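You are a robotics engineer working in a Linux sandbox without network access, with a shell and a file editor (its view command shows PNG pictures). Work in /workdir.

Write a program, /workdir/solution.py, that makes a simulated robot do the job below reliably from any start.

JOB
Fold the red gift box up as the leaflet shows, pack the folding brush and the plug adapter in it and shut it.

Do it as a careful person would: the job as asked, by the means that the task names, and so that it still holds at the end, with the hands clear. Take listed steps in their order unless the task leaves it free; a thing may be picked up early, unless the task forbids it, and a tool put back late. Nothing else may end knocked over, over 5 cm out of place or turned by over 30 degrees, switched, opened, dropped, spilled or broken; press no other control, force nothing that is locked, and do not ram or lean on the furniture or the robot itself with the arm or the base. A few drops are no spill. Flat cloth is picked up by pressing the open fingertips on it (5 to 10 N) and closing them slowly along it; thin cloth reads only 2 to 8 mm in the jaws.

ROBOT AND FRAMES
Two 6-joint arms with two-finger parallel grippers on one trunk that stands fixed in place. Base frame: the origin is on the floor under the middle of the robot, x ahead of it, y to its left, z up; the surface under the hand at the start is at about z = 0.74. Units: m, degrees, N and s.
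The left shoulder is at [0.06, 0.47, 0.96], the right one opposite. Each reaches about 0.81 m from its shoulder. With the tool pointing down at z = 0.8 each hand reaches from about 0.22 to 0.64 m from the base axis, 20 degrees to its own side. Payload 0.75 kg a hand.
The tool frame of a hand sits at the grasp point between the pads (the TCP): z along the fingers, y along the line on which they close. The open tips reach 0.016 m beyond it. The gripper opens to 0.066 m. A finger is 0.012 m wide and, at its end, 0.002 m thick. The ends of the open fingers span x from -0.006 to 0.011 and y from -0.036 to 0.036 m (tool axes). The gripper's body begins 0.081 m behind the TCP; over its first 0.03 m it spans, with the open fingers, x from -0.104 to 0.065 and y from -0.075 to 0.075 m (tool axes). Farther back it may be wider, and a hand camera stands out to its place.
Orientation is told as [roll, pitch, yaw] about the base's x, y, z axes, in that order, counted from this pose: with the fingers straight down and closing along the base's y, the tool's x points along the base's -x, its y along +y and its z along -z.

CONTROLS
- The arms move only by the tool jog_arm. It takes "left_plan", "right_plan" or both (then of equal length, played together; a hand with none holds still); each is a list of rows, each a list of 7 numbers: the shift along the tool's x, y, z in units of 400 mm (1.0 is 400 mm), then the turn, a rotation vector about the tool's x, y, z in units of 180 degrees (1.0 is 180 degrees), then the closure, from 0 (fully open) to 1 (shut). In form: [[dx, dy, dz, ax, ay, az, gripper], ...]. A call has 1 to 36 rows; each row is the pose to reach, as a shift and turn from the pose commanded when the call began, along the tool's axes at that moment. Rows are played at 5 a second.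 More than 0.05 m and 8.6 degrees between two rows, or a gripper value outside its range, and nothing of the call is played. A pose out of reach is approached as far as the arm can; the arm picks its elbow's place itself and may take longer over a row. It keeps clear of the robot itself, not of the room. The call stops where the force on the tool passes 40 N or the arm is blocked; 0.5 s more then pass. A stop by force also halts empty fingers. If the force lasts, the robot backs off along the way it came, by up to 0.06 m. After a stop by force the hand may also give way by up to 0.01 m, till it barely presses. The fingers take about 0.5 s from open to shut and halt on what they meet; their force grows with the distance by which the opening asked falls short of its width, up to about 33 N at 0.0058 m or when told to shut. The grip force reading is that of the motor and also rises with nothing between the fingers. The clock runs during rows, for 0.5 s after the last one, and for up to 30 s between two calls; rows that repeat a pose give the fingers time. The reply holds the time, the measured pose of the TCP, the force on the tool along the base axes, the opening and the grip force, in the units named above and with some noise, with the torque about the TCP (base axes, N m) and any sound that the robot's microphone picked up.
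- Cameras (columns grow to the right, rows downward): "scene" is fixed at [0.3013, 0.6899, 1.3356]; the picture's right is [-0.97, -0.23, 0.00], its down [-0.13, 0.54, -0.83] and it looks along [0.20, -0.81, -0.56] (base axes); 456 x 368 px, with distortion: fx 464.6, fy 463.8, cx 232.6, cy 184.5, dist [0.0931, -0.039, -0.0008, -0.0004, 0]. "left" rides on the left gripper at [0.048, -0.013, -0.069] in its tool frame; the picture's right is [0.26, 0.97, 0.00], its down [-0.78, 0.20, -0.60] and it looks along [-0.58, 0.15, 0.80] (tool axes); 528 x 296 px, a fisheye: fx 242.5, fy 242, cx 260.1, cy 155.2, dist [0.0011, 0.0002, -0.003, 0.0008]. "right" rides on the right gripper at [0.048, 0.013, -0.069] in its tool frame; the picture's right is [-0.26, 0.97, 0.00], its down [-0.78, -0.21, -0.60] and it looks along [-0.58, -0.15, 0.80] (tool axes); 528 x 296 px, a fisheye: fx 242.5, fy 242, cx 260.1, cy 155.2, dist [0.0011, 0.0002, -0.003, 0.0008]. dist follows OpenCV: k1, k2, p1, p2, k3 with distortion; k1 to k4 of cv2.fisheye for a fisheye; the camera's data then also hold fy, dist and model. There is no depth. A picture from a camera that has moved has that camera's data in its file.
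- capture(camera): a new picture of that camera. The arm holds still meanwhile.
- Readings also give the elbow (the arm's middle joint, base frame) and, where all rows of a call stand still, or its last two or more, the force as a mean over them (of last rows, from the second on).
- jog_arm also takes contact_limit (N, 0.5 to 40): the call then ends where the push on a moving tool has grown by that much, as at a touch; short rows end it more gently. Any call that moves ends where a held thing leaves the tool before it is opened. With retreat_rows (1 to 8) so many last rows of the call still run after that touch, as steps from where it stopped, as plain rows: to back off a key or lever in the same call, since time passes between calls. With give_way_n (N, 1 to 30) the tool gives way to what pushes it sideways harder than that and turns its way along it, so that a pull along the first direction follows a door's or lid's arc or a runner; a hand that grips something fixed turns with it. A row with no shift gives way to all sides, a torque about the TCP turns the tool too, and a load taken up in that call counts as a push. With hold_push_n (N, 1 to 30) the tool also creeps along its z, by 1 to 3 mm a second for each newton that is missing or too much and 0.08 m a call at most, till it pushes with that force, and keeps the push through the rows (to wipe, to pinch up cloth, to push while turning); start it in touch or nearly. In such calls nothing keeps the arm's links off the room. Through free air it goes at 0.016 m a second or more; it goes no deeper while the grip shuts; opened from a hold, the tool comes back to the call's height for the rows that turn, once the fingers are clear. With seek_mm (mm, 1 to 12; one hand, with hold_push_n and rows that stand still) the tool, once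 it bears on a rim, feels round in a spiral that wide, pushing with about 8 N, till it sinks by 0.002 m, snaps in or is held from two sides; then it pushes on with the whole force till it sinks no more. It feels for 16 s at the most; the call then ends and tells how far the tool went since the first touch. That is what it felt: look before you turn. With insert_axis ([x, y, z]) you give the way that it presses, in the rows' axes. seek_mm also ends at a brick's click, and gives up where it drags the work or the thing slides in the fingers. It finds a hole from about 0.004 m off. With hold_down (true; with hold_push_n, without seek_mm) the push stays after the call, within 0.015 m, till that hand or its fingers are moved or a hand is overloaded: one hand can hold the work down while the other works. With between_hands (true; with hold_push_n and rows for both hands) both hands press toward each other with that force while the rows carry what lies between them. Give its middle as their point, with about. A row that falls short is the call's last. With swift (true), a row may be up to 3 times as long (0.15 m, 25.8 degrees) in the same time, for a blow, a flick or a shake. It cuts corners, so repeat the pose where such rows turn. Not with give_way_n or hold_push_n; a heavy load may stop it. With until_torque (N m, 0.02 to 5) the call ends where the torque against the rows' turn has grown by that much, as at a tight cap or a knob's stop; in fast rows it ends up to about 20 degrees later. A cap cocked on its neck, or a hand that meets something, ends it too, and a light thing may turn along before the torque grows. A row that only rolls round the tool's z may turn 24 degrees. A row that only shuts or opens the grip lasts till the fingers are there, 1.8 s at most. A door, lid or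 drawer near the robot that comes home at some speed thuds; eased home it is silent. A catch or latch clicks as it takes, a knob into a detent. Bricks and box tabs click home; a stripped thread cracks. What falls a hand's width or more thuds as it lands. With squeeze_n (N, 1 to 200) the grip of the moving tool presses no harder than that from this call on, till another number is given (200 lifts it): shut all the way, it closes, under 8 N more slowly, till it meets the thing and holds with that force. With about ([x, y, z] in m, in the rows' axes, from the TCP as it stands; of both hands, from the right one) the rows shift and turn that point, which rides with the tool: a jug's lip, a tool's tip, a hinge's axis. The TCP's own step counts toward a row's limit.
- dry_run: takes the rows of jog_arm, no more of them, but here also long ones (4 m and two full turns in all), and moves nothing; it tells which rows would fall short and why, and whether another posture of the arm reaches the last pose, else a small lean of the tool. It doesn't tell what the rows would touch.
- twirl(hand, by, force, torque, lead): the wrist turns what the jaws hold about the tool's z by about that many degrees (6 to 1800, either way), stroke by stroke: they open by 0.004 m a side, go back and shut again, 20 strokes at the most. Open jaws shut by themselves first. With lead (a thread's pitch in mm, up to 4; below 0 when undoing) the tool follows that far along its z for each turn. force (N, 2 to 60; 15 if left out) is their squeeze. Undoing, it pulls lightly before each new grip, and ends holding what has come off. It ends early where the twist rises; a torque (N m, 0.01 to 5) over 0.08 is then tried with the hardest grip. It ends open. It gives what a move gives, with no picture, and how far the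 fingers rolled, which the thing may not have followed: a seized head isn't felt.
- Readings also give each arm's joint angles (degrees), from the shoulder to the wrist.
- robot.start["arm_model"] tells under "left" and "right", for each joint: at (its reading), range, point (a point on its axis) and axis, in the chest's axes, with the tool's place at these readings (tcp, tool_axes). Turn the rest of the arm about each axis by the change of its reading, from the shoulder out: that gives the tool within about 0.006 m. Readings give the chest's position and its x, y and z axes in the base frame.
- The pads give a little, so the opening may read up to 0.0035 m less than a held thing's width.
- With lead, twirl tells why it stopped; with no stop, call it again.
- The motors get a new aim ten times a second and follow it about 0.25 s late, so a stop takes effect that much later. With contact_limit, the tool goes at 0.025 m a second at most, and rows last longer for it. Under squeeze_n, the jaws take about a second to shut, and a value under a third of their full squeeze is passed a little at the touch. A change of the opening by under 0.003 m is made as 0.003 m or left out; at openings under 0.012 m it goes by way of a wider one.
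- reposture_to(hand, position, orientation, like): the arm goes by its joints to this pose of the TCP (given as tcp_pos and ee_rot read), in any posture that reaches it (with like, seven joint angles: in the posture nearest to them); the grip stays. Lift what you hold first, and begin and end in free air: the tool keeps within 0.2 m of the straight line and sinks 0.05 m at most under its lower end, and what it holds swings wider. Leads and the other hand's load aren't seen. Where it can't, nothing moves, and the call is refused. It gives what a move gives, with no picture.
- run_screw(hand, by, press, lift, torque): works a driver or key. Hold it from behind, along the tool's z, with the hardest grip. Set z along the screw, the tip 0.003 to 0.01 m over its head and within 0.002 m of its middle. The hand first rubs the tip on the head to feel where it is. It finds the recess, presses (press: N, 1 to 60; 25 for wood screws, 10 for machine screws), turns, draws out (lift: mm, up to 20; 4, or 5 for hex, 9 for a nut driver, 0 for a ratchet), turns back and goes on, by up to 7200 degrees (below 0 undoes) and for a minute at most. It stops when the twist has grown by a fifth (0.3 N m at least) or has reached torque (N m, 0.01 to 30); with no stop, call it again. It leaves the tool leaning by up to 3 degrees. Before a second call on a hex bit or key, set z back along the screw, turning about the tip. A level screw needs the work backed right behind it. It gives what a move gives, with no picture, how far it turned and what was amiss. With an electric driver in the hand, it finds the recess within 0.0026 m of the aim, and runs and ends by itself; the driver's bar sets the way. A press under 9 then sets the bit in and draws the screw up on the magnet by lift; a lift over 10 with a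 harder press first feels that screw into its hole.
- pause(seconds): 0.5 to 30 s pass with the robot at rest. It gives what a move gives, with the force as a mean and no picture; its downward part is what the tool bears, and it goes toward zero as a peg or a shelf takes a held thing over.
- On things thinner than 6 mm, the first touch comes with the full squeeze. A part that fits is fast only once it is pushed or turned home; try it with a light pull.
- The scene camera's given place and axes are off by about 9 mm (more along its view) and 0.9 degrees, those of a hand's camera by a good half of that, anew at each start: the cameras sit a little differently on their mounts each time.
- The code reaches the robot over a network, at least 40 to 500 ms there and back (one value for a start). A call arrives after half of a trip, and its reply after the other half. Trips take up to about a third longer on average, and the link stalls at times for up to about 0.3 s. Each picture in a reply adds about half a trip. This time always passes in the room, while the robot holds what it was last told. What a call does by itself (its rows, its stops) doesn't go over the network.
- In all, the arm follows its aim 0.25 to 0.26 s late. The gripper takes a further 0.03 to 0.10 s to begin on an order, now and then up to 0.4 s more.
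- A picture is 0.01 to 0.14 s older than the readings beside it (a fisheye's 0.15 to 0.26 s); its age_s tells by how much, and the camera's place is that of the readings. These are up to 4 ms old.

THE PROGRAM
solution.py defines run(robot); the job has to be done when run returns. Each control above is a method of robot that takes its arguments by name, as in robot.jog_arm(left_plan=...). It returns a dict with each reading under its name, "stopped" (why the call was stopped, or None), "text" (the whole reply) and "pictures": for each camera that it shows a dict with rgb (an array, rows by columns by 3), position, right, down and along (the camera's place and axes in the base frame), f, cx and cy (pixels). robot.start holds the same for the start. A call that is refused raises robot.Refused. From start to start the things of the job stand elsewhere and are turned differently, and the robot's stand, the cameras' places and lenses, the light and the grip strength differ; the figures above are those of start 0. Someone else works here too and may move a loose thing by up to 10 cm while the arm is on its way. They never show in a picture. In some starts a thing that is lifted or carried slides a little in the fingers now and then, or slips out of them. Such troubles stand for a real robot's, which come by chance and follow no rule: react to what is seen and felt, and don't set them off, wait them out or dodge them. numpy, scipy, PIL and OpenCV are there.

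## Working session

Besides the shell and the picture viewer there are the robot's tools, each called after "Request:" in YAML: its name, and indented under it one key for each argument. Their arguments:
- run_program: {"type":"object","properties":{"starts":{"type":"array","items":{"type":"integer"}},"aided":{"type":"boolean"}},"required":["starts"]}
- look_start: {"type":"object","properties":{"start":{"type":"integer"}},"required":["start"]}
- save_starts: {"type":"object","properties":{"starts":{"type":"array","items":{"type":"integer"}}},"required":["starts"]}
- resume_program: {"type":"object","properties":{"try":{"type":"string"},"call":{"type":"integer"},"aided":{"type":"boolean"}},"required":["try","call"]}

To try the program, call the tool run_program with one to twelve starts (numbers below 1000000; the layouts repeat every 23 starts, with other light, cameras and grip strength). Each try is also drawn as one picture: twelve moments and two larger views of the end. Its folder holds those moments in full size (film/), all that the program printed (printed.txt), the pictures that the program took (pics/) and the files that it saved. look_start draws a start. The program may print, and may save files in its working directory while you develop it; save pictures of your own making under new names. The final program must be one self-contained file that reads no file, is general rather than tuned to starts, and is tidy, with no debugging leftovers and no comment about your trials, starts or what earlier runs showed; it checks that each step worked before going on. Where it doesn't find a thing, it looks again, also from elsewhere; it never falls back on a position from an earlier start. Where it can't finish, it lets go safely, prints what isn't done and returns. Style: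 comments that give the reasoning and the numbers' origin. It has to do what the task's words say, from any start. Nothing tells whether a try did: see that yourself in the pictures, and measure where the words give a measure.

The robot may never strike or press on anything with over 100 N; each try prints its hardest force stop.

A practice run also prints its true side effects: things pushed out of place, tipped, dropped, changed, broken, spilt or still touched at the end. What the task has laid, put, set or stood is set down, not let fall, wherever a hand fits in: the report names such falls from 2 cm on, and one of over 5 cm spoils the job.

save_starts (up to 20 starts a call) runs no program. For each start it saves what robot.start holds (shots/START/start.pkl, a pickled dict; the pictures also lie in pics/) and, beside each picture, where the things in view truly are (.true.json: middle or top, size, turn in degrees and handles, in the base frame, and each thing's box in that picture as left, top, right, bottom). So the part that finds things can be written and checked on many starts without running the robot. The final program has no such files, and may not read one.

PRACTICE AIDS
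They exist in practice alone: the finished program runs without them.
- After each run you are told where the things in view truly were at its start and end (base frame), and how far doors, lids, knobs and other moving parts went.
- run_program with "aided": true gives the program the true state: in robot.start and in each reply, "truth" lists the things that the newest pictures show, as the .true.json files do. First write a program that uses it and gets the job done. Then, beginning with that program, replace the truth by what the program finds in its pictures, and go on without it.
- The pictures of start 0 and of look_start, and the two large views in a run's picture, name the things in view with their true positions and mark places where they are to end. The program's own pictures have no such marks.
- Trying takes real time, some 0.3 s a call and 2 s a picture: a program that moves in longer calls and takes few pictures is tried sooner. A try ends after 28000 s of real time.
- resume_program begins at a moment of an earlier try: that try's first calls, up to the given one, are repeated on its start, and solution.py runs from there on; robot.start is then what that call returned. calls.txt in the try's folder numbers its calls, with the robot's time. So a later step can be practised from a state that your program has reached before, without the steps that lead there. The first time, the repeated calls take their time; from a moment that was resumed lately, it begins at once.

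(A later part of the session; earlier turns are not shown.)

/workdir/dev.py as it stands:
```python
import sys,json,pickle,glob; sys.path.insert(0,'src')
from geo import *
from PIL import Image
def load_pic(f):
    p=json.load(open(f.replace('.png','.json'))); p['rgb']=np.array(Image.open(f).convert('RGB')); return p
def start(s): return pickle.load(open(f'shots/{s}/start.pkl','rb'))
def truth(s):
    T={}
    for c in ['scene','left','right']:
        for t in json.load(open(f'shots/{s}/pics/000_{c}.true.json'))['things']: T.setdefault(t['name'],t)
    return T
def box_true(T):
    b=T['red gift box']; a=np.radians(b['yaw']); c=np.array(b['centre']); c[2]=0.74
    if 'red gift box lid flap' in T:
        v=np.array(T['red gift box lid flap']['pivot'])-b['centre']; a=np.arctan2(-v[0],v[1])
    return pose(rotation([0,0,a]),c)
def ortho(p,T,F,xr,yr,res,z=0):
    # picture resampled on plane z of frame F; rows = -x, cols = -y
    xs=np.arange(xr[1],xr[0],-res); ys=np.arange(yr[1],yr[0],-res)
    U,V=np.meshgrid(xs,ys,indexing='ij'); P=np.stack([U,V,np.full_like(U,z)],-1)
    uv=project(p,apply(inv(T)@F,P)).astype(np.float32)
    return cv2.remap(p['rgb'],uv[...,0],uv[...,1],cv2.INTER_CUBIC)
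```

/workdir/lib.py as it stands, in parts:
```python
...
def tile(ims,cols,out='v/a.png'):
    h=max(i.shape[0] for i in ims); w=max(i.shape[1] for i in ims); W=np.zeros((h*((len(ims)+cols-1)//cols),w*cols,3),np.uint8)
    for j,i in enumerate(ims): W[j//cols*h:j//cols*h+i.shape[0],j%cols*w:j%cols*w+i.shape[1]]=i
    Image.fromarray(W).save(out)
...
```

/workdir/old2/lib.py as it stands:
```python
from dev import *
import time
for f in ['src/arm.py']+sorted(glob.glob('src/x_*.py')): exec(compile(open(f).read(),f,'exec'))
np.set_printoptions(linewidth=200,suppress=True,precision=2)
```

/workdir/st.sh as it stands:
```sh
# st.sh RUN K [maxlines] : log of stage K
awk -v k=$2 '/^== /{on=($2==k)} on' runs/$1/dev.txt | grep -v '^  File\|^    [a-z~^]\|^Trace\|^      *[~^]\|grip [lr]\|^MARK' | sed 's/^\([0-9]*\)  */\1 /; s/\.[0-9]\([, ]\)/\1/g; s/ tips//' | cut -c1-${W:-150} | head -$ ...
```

```bash
cd /workdir && cat src/shape.py src/box.py src/main.py && cat rs.py && sh st.sh 094_start16 6 40
```

```text
# ---------------------------------------------------------- the hand's shape
# In the tool frame, in mm, from the robot's data and its outline in the scene camera.
# The fingers are pyramids that end at z = 16. The blocks (lowest and highest corner) are
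# the rail, the motor and the two camera brackets.

BLOCKS = np.array([[(-32, -76, -100), (30, 76, -71)], [(-40, -28, -230), (28, 28, -100)],
                   [(-115, -24, -135), (-40, 24, -95)], [(30, -24, -92), (62, 24, -70)]], float)
FINGERTIP = move(-3, 0, -16)      # from the middle of the fingers' ends to the TCP
STAND = 0.18, 0.845               # the robot keeps its hands out of x and z both below these


def lattice(low, high, step):
    """Points (m) on the edges of a block (mm)."""
    ticks = [np.linspace(a, b, int(np.ceil((b - a) / step)) + 1) for a, b in zip(low, high)]
    grid = np.stack(np.meshgrid(*ticks), -1).reshape(-1, 3)
    return grid[((grid == low) | (grid == high)).sum(1) >= 2] / 1000


BLOCK_POINTS = [lattice(*block, 20) for block in BLOCKS]
STAND_PARTS = [lattice((0, y, 760), (160, y + 100, 820), 40) for y in range(-500, 500, 100)]
LINK_POINTS = lattice((-35, -35, 0), (35, 35, 300), 35)


def hand_parts(gap):
    """Points that span the two fingers and the blocks."""
    back = np.array([0, 22, 44, 66, 87.0])
    w = np.minimum(back, 66)
    finger = np.vstack([np.c_[3 - 0.05 * w + side * (6 + 0.33 * w), gap / 2 + outer * (2 + 0.38 * w), 16 - back]
                        for side in (1, -1) for outer in (0, 1)]) / 1000
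    return [finger, finger * (1, -1, 1), *BLOCK_POINTS]


def hand_points(gap):
    return np.vstack(hand_parts(gap))


def block(a, b, c):
    """Distance from a block, given how far a point lies outside of it along each axis."""
    outside = np.sqrt(np.maximum(a, 0) ** 2 + np.maximum(b, 0) ** 2 + np.maximum(c, 0) ** 2)
    return outside + np.minimum(np.maximum(np.maximum(a, b), c), 0)


def hand_distance(T, gap, points):
    """Least distance (mm, below 0 inside) of the points from the hand, for each of its poses."""
    x, y, z = np.moveaxis(apply(inv(T), points).astype(np.float32) * 1000, -1, 0)
    w, y = np.clip(16 - z, 0, 66), np.abs(y)
    out = y - np.asarray(gap)[..., None] / 2
    d = block(0.95 * (np.abs(x - 3 + 0.05 * w) - 6 - 0.33 * w), np.maximum(-out, 0.93 * (out - 2 - 0.38 * w)),
              np.maximum(z - 16, -71 - z))
    for (x0, _, z0), (x1, y1, z1) in BLOCKS:
        d = np.minimum(d, block(np.maximum(x0 - x, x - x1), y - y1, np.maximum(z0 - z, z - z1)))
    return d.min(-1, initial=999)


# ----------------------------------------------------------------- the box
# The box's frame has its origin on the table under the middle of the base and +y toward
# the lid. Sizes are in mm, measured on pictures of the flat blank.

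CARD = 3.0
Panel = namedtuple("Panel", "parent heading distance corners")


def blank_panels():
    """Each panel hangs on a crease that lies `distance` from the origin, toward `heading`."""
    def whole(*half):
        return np.array(half + tuple((-x, y) for x, y in half[::-1]), float)

    panels = {
        "base": Panel(None, 0, 0, whole((91.5, -66.5), (91.5, 66.5))),
        "front": Panel("base", -90, 66.5, whole((92, -123.5), (92, -66.5))),
        "rim": Panel("front", -90, 123.5, whole((88.8, -130.5), (89, -123.5))),
        "inner": Panel("rim", -90, 130.5, whole((33, -187), (34.5, -190), (65, -190), (66.5, -187),
                                                (86.5, -187), (88.8, -130.5))),
        "back": Panel("base", 90, 66.5, whole((92, 66.5), (92, 123.8))),
        "lid": Panel("back", 90, 123.8, whole((88, 123.8), (88, 246.6))),
        "flap": Panel("lid", 90, 246.6, whole((82, 246.6), (70.5, 295))),
    }
    side = np.array([(91.5, -63.2), (148.5, -63.2), (148.5, 63.2), (91.5, 63.2)])
    ear = np.array([(94.5, 63.2), (146.5, 63.2), (146.5, 104.3), (137, 122.5), (94.5, 122.5)])
    wing = np.array([(87, 128.3), (96, 130), (107, 137), (117, 148), (127, 163), (137, 182), (137, 221.5),
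                     (87, 239.8)])
    for name, k, heading in (("right", 1, 0), ("left", -1, 180)):
        panels[f"{name}_side"] = Panel("base", heading, 91.5, side * (k, 1))
        panels[f"{name}_front_ear"] = Panel(f"{name}_side", -90, 63.2, ear * (k, -1))
        panels[f"{name}_back_ear"] = Panel(f"{name}_side", 90, 63.2, ear * (k, 1))
        panels[f"{name}_wing"] = Panel("lid", heading, 87, wing * (k, 1))
    return panels


PANELS = blank_panels()
SIDES, EARS, WINGS = ([name for name in PANELS if name.endswith(kind)] for kind in ("side", "ear", "wing"))
CREASES = {name: turn(2, p.heading) @ move(p.distance, 0, CARD / 2) for name, p in PANELS.items()}


def family(name):
    """A panel and all that hang on it."""
    return [name] + [other for child, panel in PANELS.items() if panel.parent == name for other in family(child)]


def border(corners, step):
    """Points along a polygon, with the direction in which it goes on from each."""
    points, ways = [], []
    for a, b in zip(corners, np.roll(corners, -1, 0)):
        n = int(np.ceil(np.linalg.norm(b - a) / step))
        points += list(np.linspace(a, b, n, endpoint=False))
        ways += [unit(b - a)] * n
    return np.array(points), np.array(ways)


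def face(corners, step=12):
    """Points (m) all over a panel, in the middle of the card."""
    ticks = [np.arange(a + step / 2, b - step / 3, step) for a, b in zip(corners.min(0), corners.max(0))]
    grid = np.stack(np.meshgrid(*ticks), -1).reshape(-1, 2)
    inside = [cv2.pointPolygonTest(corners.astype(np.float32), p.tolist(), False) > 0 for p in grid]
    flat = np.vstack([border(corners, 8)[0], grid[np.array(inside, bool)]])
    return np.c_[flat, np.full(len(flat), CARD / 2)] / 1000


FACES = {name: face(panel.corners) for name, panel in PANELS.items()}


class Box(dict):
    """The box's place (x, y in mm, yaw) and the angles of its creases; arrays give stacks of poses."""

    def __missing__(self, name):
        return 0.0

    def but(self, **changes):
        return Box(self, **changes)

    def at(self, T):
        return self.but(x=1000 * T[0, 3], y=1000 * T[1, 3], yaw=np.degrees(np.arctan2(T[1, 0], T[0, 0])))

    @property
    def pose(self):
        return move(self["x"], self["y"], 1000 * TABLE) @ turn(2, self["yaw"])

    @property
    def locked(self):
        """Whether the inner wall's tabs are home: without them the front wall sinks back to 57 degrees."""
        return self["front"] > 84

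    def frames(self):
        """For each panel the motion that takes it from the flat blank to its place in the box's frame."""
        frames = {"base": np.eye(4)}
        for name, panel in list(PANELS.items())[1:]:
            frames[name] = frames[panel.parent] @ CREASES[name] @ turn(1, -self[name]) @ inv(CREASES[name])
        return frames

    def point(self, name, *flat):
        return apply(self.frames()[name], mm(*flat))

    def hinge(self, name):
        """Frame on the parent's inner face at a crease: x out across it, y along it, z up."""
        return self.frames()[PANELS[name].parent] @ CREASES[name] @ move(0, 0, CARD / 2)

    def points(self, names=PANELS):
        frames = self.frames()
        return np.vstack([apply(frames[name], FACES[name]) for name in names] + [np.zeros((0, 3))])


FLAT = Box()


# ----------------------------------------------------------------- the job

def stages(bench):
    """The leaflet's steps: what is to be done, by which step, to what, and how it shows to be done."""
    def past(angle):
        return lambda name: bench.box[name] > angle

    return [("raise the sides", raise_panel, SIDES, past(55)),
            ("set the sides upright", overbend_side, SIDES, past(78)),
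            ("fold the ears in", fold_ear, EARS, past(65)),
            ("crease the front wall", crease_front, ["front"], past(15)),
            ("raise it and roll the inner wall over", roll_inner_wall, ["front"], past(84)),
            ("press its tabs home", press_tabs, ["tabs"], lambda _: bench.clicks >= TABS),
            ("raise the lid's wings", raise_panel, WINGS, past(50)),
            ("raise the flap and the back wall", raise_back, ["back"], past(25)),
            ("pack the brush and the adapter", pack_item, [item.name for item in ITEMS], bench.packed.__contains__),
            ("crease the lid", crease_lid, ["lid"], past(12)),
            ("tuck the wings and the flap in", tuck_lid, ["flap"], past(82)),
            ("press the lid flush", press_lid, ["lid"], lambda _: bench.box["back"] + bench.box["lid"] > 178.5)]


def run(robot):
    bench = Worker(robot)
    todo = stages(bench)
    try:
        bench.survey(bench.calibrate())
        while todo:
            bench.persist(*todo[0][1:])
            todo.pop(0)
        print("The box is folded, packed and shut.")
    except (Trouble, ValueError, IndexError, np.linalg.LinAlgError) as trouble:
        bench.back_off()
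        print(f"Giving up: {trouble}. Not done: {'; '.join(stage[0] for stage in todo)}.")
# real survey -> fake bench
from draw import *
import types
def real(run,ck='s0'):
    import devlib
    r=pickle.load(open(glob.glob(f'runs/{run}/ck_{ck}_*.pkl')[0],'rb')); b=FakeBench(int(run.split('start')[1])%23)
    b.box=Box(r.box); b.standing=r.standing; b.items=dict(r.items); b.edge=r.edge; b.packed=dict(r.packed); b.clicks=r.clicks; b.overview(); return b
== 6 raise the lid's wings
451 station L 
454 glance l 0.000 -0 -0 0 
455 l off 0,-0,1 140,201,2 75,201,4 F 1,-1,2 gap 65 (344 -110 1.1) 
456 l off -0,1,-2 140,202,-0 74,202,1 F 6,-5,24 gap 65 (344 -110 1.1) 
457 l off -4,1,-2 132,201,-0 74,201,1 F 10,-5,13 gap 58 (340 -109 1.1) 
458 l off -4,1,-2 132,201,-0 74,201,1 F 10,-5,12 gap 57 (340 -109 1.1) 
458 anchor -4 1  err -5 0 -0 
459 l off -7,2,-2 127,202,20 74,202,2 F 8,-5,15 gap 56 (334 -109 1.4) RW=26
460 l off -5,0,-3 112,201,39 77,200,2 F 0,5,23 gap 50 (333 -109 1.2) RW=55
461 l off -3,0,-2 113,201,44 77,201,4 F 1,-3,-4 gap 54 (331 -107 0.2) RW=28
462 l off -1,0,-1 121,201,54 77,201,5 F -1,1,-4 gap 65 (334 -107 0.4) RW=28
463 l off 0,0,0 144,201,20 79,200,9 F -6,6,2 gap 65 (331 -106 0.1) RW=28
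464 l off 0,0,0 145,201,68 79,200,68 F -7,7,1 gap 65 (331 -106 -0.0) RW=28
468 look 0.001 0.001 0.001 (327 -106 -0.2) RW=24 | err -5 0 -0 
471 glance l 0.000 -0 -1 0 
472 l off 1,0,0 137,201,1 74,201,3 F 1,-0,2 gap 63 (331 -106 0.1) RW=28
473 l off 0,1,-1 136,201,-0 74,201,1 F 0,1,21 gap 62 (331 -106 0.1) RW=28
474 l off -6,1,-1 123,201,0 76,201,1 F 7,-3,13 gap 47 (327 -106 0.2) RW=30
475 l off -7,1,-2 122,201,-0 76,201,1 F 2,2,13 gap 46 (325 -106 0.1) RW=30
475 anchor -3 1  err -3 -0 -0 RW-5
476 l off -8,1,-2 115,201,14 79,201,2 F 7,-2,15 gap 37 (321 -106 1.0) RW=61
477 l off -12,-0,-12 93,200,13 82,200,2 F -0,3,18 gap 15 (321 -106 1.2) RW=113
478 l off -7,0,-3 95,200,26 82,200,11 F -0,-1,-3 gap 19 (325 -106 1.1) RW=106 UP4,3
479 l off -1,-1,-0 126,199,54 82,200,5 F -1,1,-4 gap 65 (322 -107 1.2) lid=-2 RW=63
480 l off 0,-0,0 149,198,20 84,200,9 F -5,6,1 gap 65 (321 -106 0.9) RW=63
481 l off -0,-1,0 149,198,68 83,199,68 F -6,6,1 gap 65 (321 -106 0.9) RW=63
485 look 0.002 0.002 0.002 (317 -105 0.6) RW=64 | err -4 0 -0 
488 glance l 0.000 -1 -0 -0 
489 l off 1,1,-1 118,202,1 78,202,2 F 0,0,1 gap 40 (321 -106 0.9) RW=63
490 l off 0,1,-1 118,202,0 77,202,1 F 1,1,17 gap 40 (321 -106 0.9) RW=62
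491 l off -1,1,-1 102,202,1 77,202,1 F 5,-6,8 gap 24 (321 -105 0.9) RW=64
492 l off -1,1,-1 96,201,1 78,202,1 F 5,-4,9 gap 18 (321 -105 0.9) RW=71
493 l off -0,1,-1 92,202,1 77,202,1 F 6,-5,8 gap 15 (321 -105 1.0) RW=75
494 l off -1,1,-1 86,202,1 78,202,1 F 4,-3,7 gap 8 (321 -105 1.0) RW=83
495 l off -2,2,-1 84,201,2 82,201,2 F 1,-0,0 gap 2 (320 -105 1.6) RW=89
495 anchor -1 2  err -7 1 -1 RW-25
497 l off -1,-1,-1 84,201,8 82,201,6 F 1,-3,5 gap 2 (319 -105 1.4) RW=126
498 l off 0,0,-0 85,201,4 82,201,4 F -5,5,2 gap 2 (317 -103 1.0) RW=89
499 l off 0,0,0 126,201,5 77,201,5 F -6,5,1 gap 49 (317 -104 1.0) RW=74
```

```bash
cd /workdir && sh st.sh 094_start16 6 100 | tail -42; ls runs/094_start16 runs/095*; cat fake.py | head -120
```

```text
481 l off -0,-1,0 149,198,68 83,199,68 F -6,6,1 gap 65 (321 -106 0.9) RW=63
485 look 0.002 0.002 0.002 (317 -105 0.6) RW=64 | err -4 0 -0 
488 glance l 0.000 -1 -0 -0 
489 l off 1,1,-1 118,202,1 78,202,2 F 0,0,1 gap 40 (321 -106 0.9) RW=63
490 l off 0,1,-1 118,202,0 77,202,1 F 1,1,17 gap 40 (321 -106 0.9) RW=62
491 l off -1,1,-1 102,202,1 77,202,1 F 5,-6,8 gap 24 (321 -105 0.9) RW=64
492 l off -1,1,-1 96,201,1 78,202,1 F 5,-4,9 gap 18 (321 -105 0.9) RW=71
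493 l off -0,1,-1 92,202,1 77,202,1 F 6,-5,8 gap 15 (321 -105 1.0) RW=75
494 l off -1,1,-1 86,202,1 78,202,1 F 4,-3,7 gap 8 (321 -105 1.0) RW=83
495 l off -2,2,-1 84,201,2 82,201,2 F 1,-0,0 gap 2 (320 -105 1.6) RW=89
495 anchor -1 2  err -7 1 -1 RW-25
497 l off -1,-1,-1 84,201,8 82,201,6 F 1,-3,5 gap 2 (319 -105 1.4) RW=126
498 l off 0,0,-0 85,201,4 82,201,4 F -5,5,2 gap 2 (317 -103 1.0) RW=89
499 l off 0,0,0 126,201,5 77,201,5 F -6,5,1 gap 49 (317 -104 1.0) RW=74
500 l off 0,-1,-1 127,200,67 77,200,67 F -0,0,-3 gap 49 (317 -104 1.0) RW=74
506 look 0.002 0.002 0.002 (313 -103 0.6) RW=75 | err -5 -0 -0 
509 glance r 0.000 -0 -0 0 
510 r off 0,1,1 76,-0,15 96,-0,15 F 1,1,1 gap 19 (317 -104 0.9) RW=74
511 r off -1,-0,-0 86,-0,14 88,-0,14 F -2,-2,2 gap 2 (315 -104 0.7) RW=74
512 r off 1,1,1 87,-3,15 89,-3,15 F 4,3,-3 gap 2 (315 -248 -29.9) RW=74
513 r off 1,1,1 79,-2,16 98,-2,16 F -3,-4,2 gap 19 (315 -248 -29.9) RW=74
514 r off 0,1,0 79,-2,73 98,-2,73 F -1,-0,-4 gap 19 (315 -248 -29.9) RW=74
520 look 0.000 0.000 (310 -248 -30.2) RW=74 | err -5 0 -0 
520 shifted (310 -248 -30.2) RW=74 | err -5 0 -0 
522 station R 
525 glance r 0.000 0 0 -0 
526 r off -0,1,1 -147,202,2 -81,202,4 F -1,-5,2 gap 65 (315 -248 -29.9) RW=74
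527 r off -1,0,-2 -147,201,-0 -81,200,1 F -1,2,20 gap 65 (315 -248 -29.9) RW=74
528 r off 1,0,-1 -137,201,0 -81,200,1 F -6,-0,19 gap 56 (315 -248 -29.9) RW=74
529 r off 1,0,-1 -137,201,0 -81,200,1 F -6,-3,18 gap 56 (315 -248 -29.9) RW=74
529 anchor 0 0  err -5 0 -0 
530 r off 4,-1,-2 -133,201,19 -81,200,1 F -6,-7,24 gap 55 (318 -251 -29.9) RW=74 LW=25
531 r off 5,-1,-2 -116,201,39 -81,200,2 F -6,-8,23 gap 51 (318 -251 -30.0) RW=74 LW=56
532 r off 4,0,1 -117,201,46 -81,201,6 F 1,5,-4 gap 54 (316 -249 -30.4) RW=73 LW=29 UP3,2
533 r off 2,0,-0 -124,201,54 -80,201,5 F 3,9,-4 gap 65 (314 -249 -30.3) RW=73 LW=29 UP5,3
534 r off -1,1,1 -130,200,21 -65,201,10 F 1,8,-3 gap 65 (300 -239 -30.3) RW=73 LW=31 UP51,35
535 r off 0,1,-1 -107,206,67 -41,203,67 F 1,0,-3 gap 65 (287 -233 -27.7) back=-2 lid=-4 RW=73 LW=30 UP125,58
 536 NOTE heard: thud
553 look 0.944 0.944 1.000 0.944 0.944 1.000 0.944 0.952 0.952 1.000 0.952 0.952 1.000 0.952 0.933 0.933 0.875 0.875 0.875 0.875 0.875 (310 -248 -30.4
Starting the step over: the box does not look as it should.
571 look 0.945 0.945 1.000 0.945 0.945 1.000 0.945 0.952 0.952 1.000 0.952 0.952 1.000 0.952 0.933 0.933 0.880 0.880 0.880 0.880 0.880 (310 -248 -30.4
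devlib.Trouble: the box does not look as it should
runs/094_start16:
calls.txt
ck_s0_105.pkl
ck_s1_237.pkl
ck_s2_273.pkl
ck_s3_373.pkl
ck_s4_391.pkl
ck_s5_451.pkl
ck_s6_451.pkl
dev.txt
devlib_used.py
film
film.png
log.pkl
pics
printed.txt
solution.py

runs/095_start16:
calls.txt
film
film.png
pics
printed.txt
solution.py
# kinematic stand-in: perfect tracking, no physics, no pictures
from lib import *
import traceback
class Rb:
    def __init__(s,st): s.start=st
class FakeBench(Worker):
    def __init__(s,n):
        super().__init__(Rb(start(n))); s.n=n; s.box=box_true(truth(n)); s.items={it.name:true_item(n,it) for it in ITEMS}; s.out=[]; s.rows=0; s.shifts=0
        s.edge=EDGE[n]/1000; x0=.452 if n in(1,3,4,5,6,14,15,17,19,20,22) else .404; y0=s.edge+.51
        H=np.zeros(CELLS.shape[:2]); x,y=CELLS[...,0]-x0,CELLS[...,1]-y0
        H[(x>.048)&(x<.2)&(y>.016)&(y<.11)]=.055; H[(x>.072)&(y>.14)]=.12; s.standing=standing_points(H); s.reply={'text':'click','stopped':None,'time_s':1}; s.low=(99,99)
    def together(s,tracks,hold=0,**o):
        for arm,J,gap,push in tracks:
            if np.isnan(J).any(): raise Trouble('NaN')
            if gap is not None: arm.gap=float(np.ravel(gap)[-1]); arm.closure=closure_for(arm.gap)
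            s.low=(min(s.low[0],arm.slack(np.array(J))),min(s.low[1],arm.off_stand(np.array(J),arm.gap).min()))
            arm.q=arm.aim=J[-1]
        s.rows+=len(J)+hold
    def sync(s,arm,q): pass
    def view(s,arm=None): return None
    def look(s): s.overview(); s.loose={}
    def glance(s,arm,*a): pass
    def anchor(s,*a): pass
    def expect(s,**k):
        f=sys._getframe(1)
        if f.f_code.co_name=='stroke' and 'top' in f.f_locals: k={n:s.box[n]+25 for n in k}
        super().expect(**k)
    def note_item(s,*a): return True
    def grip(s,arm,T,sq,push=0,least=4):
        f=sys._getframe(1); n=f.f_code.co_name; s.go(arm,T)
        arm.gap=f.f_locals['span']+f.f_locals['inset'] if n=='stand_up' and least!=4 else dict(press_home=8.6,take=39,crease_lid=9).get(n,2.2); arm.closure=1
        if n=='press_home': s.clicks+=2
        return arm.gap
    def shift_box(s,goal,sc):
        super().shift_box(goal,sc); s.shifts+=1; s.out.append('(%.0f,%.0f,%.0f)'%(s.box['x'],s.box['y'],s.box['yaw']))
    def station(s,*a):
        r=super().station(*a); s.out.append(r[0].hand[0].upper()); return r
    def park(s,arm): s.out.append('p'); super().park(arm)
def find_item(*a): return None,0
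_f=slide
def slide(b,it,*a):
    b.out.append('~'+it.name[0]); r=_f(b,it,*a); b.out.append('%.0f,%.0f~'%tuple(b.items[it.name][:2,3]*1000)); return r
_d=drag
def drag(b,it,*a):
    b.out.append('DRAG'); _d(b,it,*a); b.out.append('%.0f,%.0f~'%tuple(b.items[it.name][:2,3]*1000))
import lib; lib.find_item=find_item; lib.slide=slide; lib.drag=drag
EDGE=[-352,-252,-352,-300,-252,-304,-252,-300,-352,-304,-400,-304,-304,-352,-304,-252,-352,-252,-404,-352,-252,-300,-252]
if __name__=='__main__':
  for n in map(int,sys.argv[1:]):
    b=FakeBench(n); t=time.time(); b.overview()
    for name,step,names,done in stages(b):
        b.out.append('|'+step.__name__[:1]+step.__name__.split('_')[1][:2])
        try:
            while todo:=[k for k in names if not done(k)]: step(b,todo); b.look()
        except Trouble as e: b.out.append('FAIL %s @%s'%(e,'/'.join(f.name for f in traceback.extract_tb(e.__traceback__)[1:]))); break
        if b.low[0]<1 or b.low[1]<0: b.out.append('LOW%.0f/%.0f'%b.low)
        b.low=(99,99)
    print(n,'%ds'%(time.time()-t),'shifts',b.shifts,'rows',b.rows,''.join(b.out),flush=True)
```

```bash
cd /workdir && ls runs/095_start16/pics runs/095_start16/film; cat runs/095_start16/printed.txt | tail -5; cat lib.py | head -70; cat devrun.py
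```

```text
runs/095_start16/film:
00_0s.png
01_50s.png
02_82s.png
03_122s.png
04_185s.png
05_233s.png
06_336s.png
07_425s.png
08_592s.png
09_810s.png
10_900s.png
11_959s.png

runs/095_start16/pics:
586_scene.json
586_scene.png
587_left.json
587_left.png
588_right.json
588_right.png
import json,pickle,glob,time,sys
from PIL import Image
for f in 'geo shape arm box vision'.split()+[f for f in 'calibrate room items bench station fold pack shut main'.split() if glob.glob(f'/workdir/src/{f}.py')]: exec(compile(open(f'/workdir/src/{f}.py').read(),f'src/{f}.py','exec'))
np.set_printoptions(linewidth=200,suppress=True,precision=2)
def start(s): return pickle.load(open(f'/workdir/shots/{s}/start.pkl','rb'))
def truth(s):
    T={}
    for c in ['scene','left','right']:
        for t in json.load(open(f'/workdir/shots/{s}/pics/000_{c}.true.json'))['things']: T.setdefault(t['name'],t)
    return T
def box_true(T):
    b=T['red gift box']; a=b['yaw']; c=np.array(b['centre'])
    if 'red gift box lid flap' in T:
        v=np.array(T['red gift box lid flap']['pivot'])-b['centre']; a=np.degrees(np.arctan2(-v[0],v[1]))
    return Box(x=c[0]*1000,y=c[1]*1000,yaw=a)
def draw(box,view,k=2,camera=None):
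    im=cv2.resize(view.pic['rgb'],None,fx=k,fy=k,interpolation=cv2.INTER_CUBIC); fr=panel_frames(box,view.camera if camera is None else camera)
    hid=cv2.resize(1-view.open,None,fx=k,fy=k)>.5; im[hid]=im[hid]//2+np.uint8([0,0,60])
    uv=project(view.pic,on_panels(fr,EDGE_PANEL,np.c_[EDGE_START,edge_height(fr,0)]))
    for p in np.split(uv,EDGE_CUTS): cv2.polylines(im,[np.round(((np.clip(p,-900,1500)+.5)*k-.5)*16).astype(np.int32)],True,(0,255,0),1,cv2.LINE_AA,4)
    return im
def tile(ims,cols,out='v/a.png'):
    h=max(i.shape[0] for i in ims); w=max(i.shape[1] for i in ims); W=np.zeros((h*((len(ims)+cols-1)//cols),w*cols,3),np.uint8)
    for j,i in enumerate(ims): W[j//cols*h:j//cols*h+i.shape[0],j%cols*w:j%cols*w+i.shape[1]]=i
    Image.fromarray(W).save(out)
def load_views(run):
    L=pickle.load(open(glob.glob(f'/workdir/runs/{run}*/log.pkl')[0] if '_' not in run else f'/workdir/runs/{run}/log.pkl','rb')); out=[]
    s=int(run.split('start')[1])%23; arms={h:Arm(h,start(s)) for h in('left','right')}
    for e in L:
        v=View(e['pic'],e['camera']); v.open=np.unpackbits(e['open'])[:v.open.size].reshape(v.open.shape).astype(float); v.vote=(v.vote*v.open).astype(np.float32); v.e=e; out.append(v)
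    return out
def true_item(s,it):
    t=truth(s%23)[it.name]; return pose(p=[*t['centre'][:2],TABLE])@turn(2,t['yaw']+(90 if it is ADAPTER else 0))@move(-9*(it is ADAPTER),0,0)

# ======================= dev wrapper
import pickle,os,sys,traceback,time
np.set_printoptions(linewidth=200,suppress=True,precision=1)
NAMES={'lid':'lid','lid flap':'flap','back wall':'back','left lid wing':'left_wing','right lid wing':'right_wing','left front ear':'left_front_ear','right front ear':'right_front_ear','left back ear':'left_back_ear','right back ear':'right_back_ear','left side':'left_side','right side':'right_side','front wall':'front','wall top':'rim','inner wall':'inner'}
SHORT={n:(''.join(w[0] for w in n.split('_')).upper() if '_' in n else n) for n in PANELS}
PIV={'lid':(0,123.8),'flap':(0,246.6),'back':(0,66.5),'left_wing':(-87,185.5),'right_wing':(87,185.5),'left_front_ear':(-120.7,-63.2),'right_front_ear':(120.7,-63.2),'left_back_ear':(-120.7,63.2),'right_back_ear':(120.7,63.2),'left_side':(-91.5,0),'right_side':(91.5,0),'front':(0,-66.5),'rim':(0,-123.5),'inner':(0,-130.5)}
def truth_box(things,old=None,guess=None):
    T={t['name'].replace('red gift box ',''):t for t in things}
    B=Box(old or {}); parts={NAMES[k]:t for k,t in T.items() if k in NAMES}
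    for n,t in parts.items(): B[n]=t['now']
    t=T.get('red gift box')
    if t: B.update(x=t['centre'][0]*1000,y=t['centre'][1]*1000,yaw=t['yaw'])
    if 'inside' in T: B['yaw']=T['inside']['yaw']
    ref=guess or old
    if ref and abs(wrap(B['yaw']-ref['yaw']))>135: B['yaw']=wrap(B['yaw']+180)
    def known(n): return n=='base' or (n in parts and known(PANELS[n][0]))
    use=[n for n in parts if known(PANELS[n][0])]
    if use:
        x0=np.array([B['x'],B['y'],B['yaw']],float)
        def res(x):
            b=B.but(x=x[0],y=x[1],yaw=x[2]); fr=b.frames(); F=b.pose
            return np.r_[np.concatenate([(apply(F@fr[n],mm(*PIV[n],1.5))-parts[n]['pivot'])[:2]*1000 for n in use]),(x-x0)*([1,1,1] if t else [.001,.001,.01])]
        x=least_squares(res,x0,max_nfev=5).x; B.update(x=x[0],y=x[1],yaw=x[2])
    B.seen=set(parts); B.lift=(t['centre'][2]-.7415,t.get('tilt')) if t else None
    return B
def brief(B,skip=True):
    return '(%.0f %.0f %.1f) '%(B['x'],B['y'],B['yaw'])+' '.join('%s%s%.0f'%(SHORT[n],'=' if n in getattr(B,'seen',PANELS) else '~',B[n]) for n in PANELS if n!='base' and abs(B[n])>1.5 and not(skip and n in SIDES+EARS+['front'] and abs(B[n]-88)<4.6) and not(skip and n in('rim','inner') and abs(B['inner']-99)<5 and abs(B['rim']-82)<5))+(' UP%.0f,%s'%(B.lift[0]*1000,B.lift[1]) if getattr(B,'lift',None) and (B.lift[0]>.0015 or (B.lift[1] or 0)>1) else '')
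class DevBench(Worker):
    def __init__(s,robot):
        s.calls=0; s.log=[]; s.seen=robot.start.get('truth',[]); s._tb=None; s._old=None; s.npic=0; s.wall=0
        super().__init__(robot)
    def call(s,control,**k):
        t=time.time(); r=super().call(control,**k); s.calls+=1; s.wall+=time.time()-t
        if 'truth' in r: s.seen=r['truth']; s._old=s._tb or s._old; s._tb=None
        for l in r['text'].split('\n'):
            if any(w in l for w in('heard','stopped','short')) and 'truth' not in l: print('   ',s.calls,'NOTE',l[:200])
        return r
    def view(s,arm=None):
        v=super().view(arm); s.npic+=1
        s.log.append(dict(call=s.calls,pic={k:(x.hand if k=='arm' and x else x) for k,x in v.pic.items()},camera=v.camera,open=np.packbits(v.open>0),truth=s.seen,box=s.box and dict(s.box),err=[a.err for a in s.arms]))
        return v
    @property
    def true(s):
        if s._tb is None: s._tb=truth_box(s.seen,s._old,s.box)
        return s._tb
    def tell(s,a,tag=''):
        if not s.seen: print(s.calls,tag,a.hand[0],'gap %.1f'%a.gap); return
        F=inv(s.box.pose); T=F@a.now; D=F@a.goal
        P=apply(inv(s.true.pose)@a.now,np.array([[3,k*a.gap/2,16] for k in(1,-1)])/1000)*1000
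        f=lambda v,n=0:','.join('%.*f'%(n,x) for x in v)
        print(s.calls,tag,a.hand[0],'off',f((T[:3,3]-D[:3,3])*1000),'tips',f(P[0],1),f(P[1],1),'F',f(F[:3,:3]@a.force),'gap %.1f'%a.gap,brief(s.true))
    def mark(s,name):
        rb,lg=s.robot,s.log; s.robot=None; s.log=[]
        pickle.dump(s,open('ck_%s_%d.pkl'%(name,s.calls),'wb')); s.robot,s.log=rb,lg; print('MARK',name,s.calls,'pics',s.npic,'wall %.0f cpu %.0f sim %.0f'%(s.wall,time.process_time(),s.reply['time_s']))
    def diff(s):
        if not s.seen: return brief(s.box)
        B,T=s.box,s.true
        return brief(B)+' | err %.0f %.0f %.1f '%(B['x']-T['x'],B['y']-T['y'],wrap(B['yaw']-T['yaw']))+' '.join('%s%+.0f'%(SHORT[n],B[n]-T[n]) for n in T.seen if abs(B[n]-T[n])>(3.5 if n not in ('rim','inner') else 8))+(' UP%.0f,%s'%(T.lift[0]*1000,T.lift[1]) if T.lift and (T.lift[0]>.0015 or (T.lift[1] or 0)>1) else '')
    verbose=False
    def together(s,tracks,hold=0,**o):
        try: super().together(tracks,hold,**o)
        finally:
            if s.verbose:
                for t in tracks:
                    if t[0].busy: s.tell(t[0],'    ')
    def look(s):
        MM.clear()
        try: super().look()
        finally: print(s.calls,'look',' '.join(MM),s.diff())
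    def glance(s,arm,*a):
        MM.clear(); B=s.box
        try: super().glance(arm,*a)
        finally: print(s.calls,' glance',arm.hand[0],' '.join(MM),'%.1f %.1f %.1f'%tuple(s.box[k]-B[k] for k in('x','y','yaw')),s.diff().split('|')[-1] if s.loose else '')
    def station(s,*a):
        r=super().station(*a); print(s.calls,'station',r[0].hand[0].upper(),r[1] if len(str(r[1]))<40 else ''); return r
    def shift_box(s,goal,sc):
        super().shift_box(goal,sc); print(s.calls,' shifted',s.diff())
    def grip(s,arm,*a,**k):
        g=super().grip(arm,*a,**k); s.tell(arm,'  grip'); return g
    def anchor(s,*a):
        B=s.box; super().anchor(*a); print(s.calls,'  anchor %.1f %.1f'%(s.box['x']-B['x'],s.box['y']-B['y']),s.diff().split('|')[-1])
MM=[]; _mm=mismatch
def mismatch(*a):
    r=_mm(*a); MM.append('%.3f'%r); return r
_fi=find_item
def find_item(*a):
    r=_fi(*a); print('   find',a[0].name[:4],'%.2f'%r[1],r[0][:2,3]*1000); return r
def chain(b,resumed,upto=99):
    if not resumed: b.survey(b.calibrate()); print(b.diff(),'edge %.3f'%b.edge); b.stage=0; b.mark('s0')
    for k,(what,step,names,done) in enumerate(stages(b)):
        if b.stage<=k<upto:
            print('==',k,what); b.persist(step,names,done); b.stage=k+1; b.mark('s%d'%(k+1))
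def run(robot):
    sys.stdout=open('dev.txt','w',buffering=1)
    if robot.start['time_s']>0.5: b=pickle.load(open('/workdir/resume.pkl','rb')); b.robot=robot; b.loose=dict(b.loose)
    else: b=DevBench(robot)
    try: body(b,robot.start['time_s']>0.5)
    except Exception: traceback.print_exc(file=sys.stdout)
    finally: pickle.dump(b.log,open('log.pkl','wb'))
```

```bash
cd /workdir && python -c "
from lib import *
ims=[cv2.resize(np.array(Image.open('runs/095_start16/pics/586_scene.png').convert('RGB'))[60:300,130:400],None,fx=3.5,fy=3.5,interpolation=cv2.INTER_CUBIC),cv2.resize(np.array(Image.open('runs/095_start16/pics/588_right.png').convert('RGB')),None,fx=1.8,fy=1.8,interpolation=cv2.INTER_CUBIC)]
tile(ims,1)
"; grep -n "^53[0-6]" runs/094_start16/calls.txt | cut -c1-300
```

```text
530:530 948.3 s jog_arm
531:531 955.0 s jog_arm
532:532 956.4 s jog_arm
533:533 957.9 s jog_arm
534:534 960.1 s jog_arm
535:535 961.6 s jog_arm
536:536 964.7 s jog_arm
```

View /workdir/v/a.png

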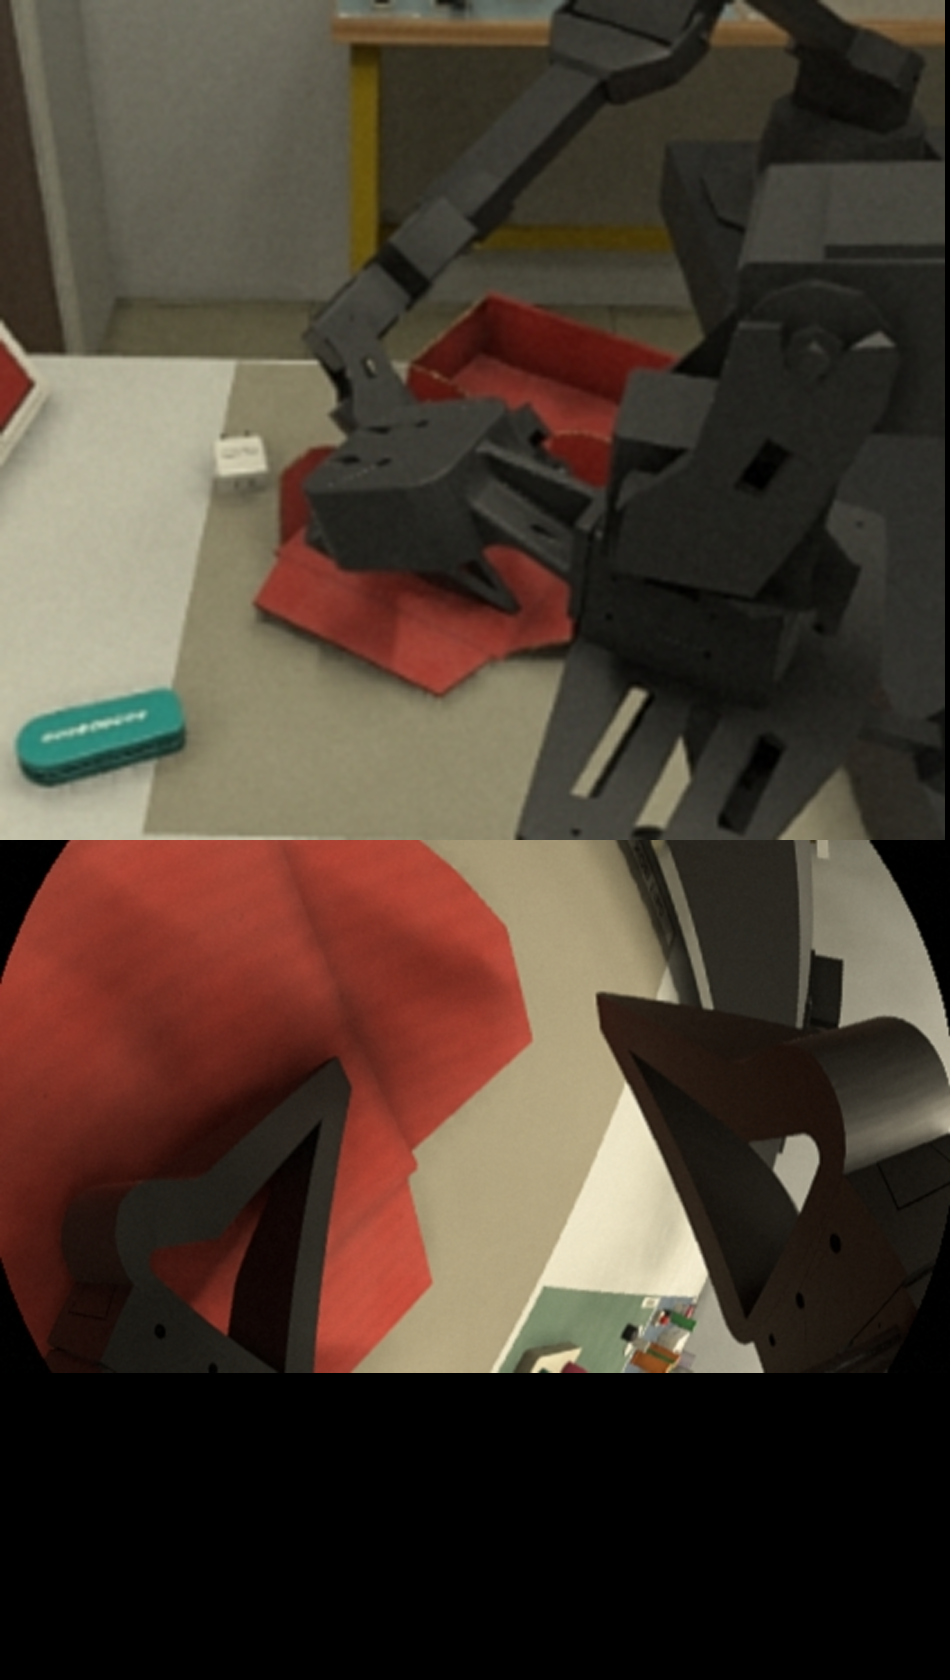

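```bash
cd /workdir && cat draw.py; sed -n 1,60p src/vision.py; cat runs/095_start16/pics/586_scene.json | head -30
```

```text
from fake import *
from PIL import Image,ImageDraw
def draw(b,extra=()):
    im=Image.new('RGB',(480,400),'white'); d=ImageDraw.Draw(im)
    def uv(p): p=np.asarray(p); return np.c_[(0.45-p[...,1].ravel())*500,(0.85-p[...,0].ravel())*500]
    for u,v in uv(b.standing): d.point((u,v),'green')
    for it in ITEMS:
        if it.name in b.items:
            for u,v in uv(item_points(it,b.items[it.name])): d.point((u,v),'blue')
    for B,c in [(b.box,'red')]+[(e,'orange') for e in extra]:
        fr=B.frames()
        for n,p in PANELS.items():
            P=uv(apply(B.pose@fr[n],np.c_[p.corners,0*p.corners[:,0]]/1000)); d.line([tuple(x) for x in P]+[tuple(P[0])],c)
    d.line([(0,(.85-.18)*500),(480,(.85-.18)*500)],'black'); d.line([((.45-b.edge)*500,0),((.45-b.edge)*500,400)],'black')
    d.text((5,5),str(b.n),'black'); return im
def until_fail(n,upto=99):
    b=FakeBench(n); b.overview()
    for k,(name,step,names,done) in enumerate(stages(b)[:upto]):
        try:
            while todo:=[k for k in names if not done(k)]: step(b,todo); b.look()
        except Trouble as e: print(n,name,e); b.fail=(step,todo); break
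    return b
def sheet(ims,name='v/a.png',cols=3):
    W=Image.new('RGB',(480*cols,400*((len(ims)+cols-1)//cols)),'white')
    for i,im in enumerate(ims): W.paste(im,(480*(i%cols),400*(i//cols)))
    W.save(name)
if __name__=='__main__':
    bs=[until_fail(int(n)) for n in sys.argv[1:]]; sheet([draw(b) for b in bs])
    import pickle
    for b in bs: b.fail=(b.fail[0].__name__,b.fail[1]) if hasattr(b,'fail') else None; pickle.dump(b,open(f'v/fail{b.n}.pkl','wb'))


# ------------------------------------------------------------ seeing the box
# The box is found by laying its model on the red in the pictures: first by area, which
# works from far off, then edge by edge, which is good to a fraction of a pixel.

def edge_table():
    """All panels' borders in 5 mm pieces: panel number, start, middle, direction, and whether red."""
    rows = []
    for number, panel in enumerate(PANELS.values()):
        starts, ways = border(panel.corners, 5)
        rows.append((np.full(len(starts), number), starts / 1000, (starts + np.roll(starts, -1, 0)) / 2000, ways))
    number, starts, middles, ways = map(np.concatenate, zip(*rows))
    # Edges cut across the flutes show the brown core, so only the face beside them is red.
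    return number, starts, middles, np.c_[ways, 0 * number], np.abs(ways[:, 1]) < 0.5


EDGE_PANEL, EDGE_START, EDGE_MIDDLE, EDGE_WAY, EDGE_RED = edge_table()
EDGE_CUTS = np.flatnonzero(np.diff(EDGE_PANEL)) + 1


class View:
    """A picture, the camera's true pose, and which pixels are surely card or surely not."""

    def __init__(self, pic, camera, robot_parts=()):
        self.pic, self.camera = pic, camera
        self.rgb = cv2.GaussianBlur(pic["rgb"].astype(np.float32), (0, 0), 0.7)
        self.size = np.array(self.rgb.shape[1::-1])
        self.red = self.rgb[..., 0] - self.rgb[..., 1:].max(2)
        self.open = 1.0 - cv2.dilate(self.hull(robot_parts), np.ones((15, 15)))
        if pic["model"] == "fisheye":         # its picture ends in a circle
            rows, columns = np.indices(self.open.shape)
            self.open[np.hypot(columns - pic["cx"], rows - pic["cy"]) > 1.05 * pic["f"]] = 0
        # Card has 0.5 to 0.6 of this share, lit or in shadow; wood and a warmly lit mat stay under 0.27.
        share = self.red / (self.rgb[..., 0] + 25)
        light = self.rgb[..., 1:].mean(2)
        clear = (share < 0.23) & (light > 0.25 * np.percentile(light, 92))
        self.vote = (self.open * (1.0 * (share > 0.33) - clear)).astype(np.float32)

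    def fill(self, polygons, zoom=1):
        mask = np.zeros(self.size[::-1] * zoom, np.uint8)
        for polygon in polygons:
            corners = ((np.clip(polygon, -900, 1500) + 0.5) * zoom - 0.5) * 16
            cv2.fillPoly(mask, [corners.round().astype(np.int32)], 1, shift=4)
        return mask

    def hull(self, bodies):
        """The pixels that convex bodies cover, each given by points of the room."""
        bodies = [apply(inv(self.camera), points) for points in bodies]
        return self.fill([cv2.convexHull(project(self.pic, p[p[:, 2] > 0.01]).astype(np.float32))[:, 0]
                          for p in bodies if (p[:, 2] > 0.01).any()])

    def pixels(self, points):
        """Where points of the room appear, and whether that is within the picture and not behind the robot."""
        points = apply(inv(self.camera), points)
        uv = project(self.pic, points)
        within = (points[..., 2] > 0.01) & (uv > 2).all(-1) & (uv < self.size - 3).all(-1)
        column, row = np.moveaxis(np.clip(uv, 0, self.size - 1).astype(int), -1, 0)
        return uv, within & (self.open[row, column] > 0)

{"position": [0.4351, 0.6139, 1.3513], "right": [-0.9998, -0.0223, 0.0], "down": [-0.0131, 0.5878, -0.8089], "along": [0.018, -0.8087, -0.5879], "f": 379.7, "cx": 232.6, "cy": 184.5, "fy": 379.0, "dist": [0.0931, -0.039, -0.0008, -0.0004, 0], "model": "radial", "age_s": 0.079}
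```

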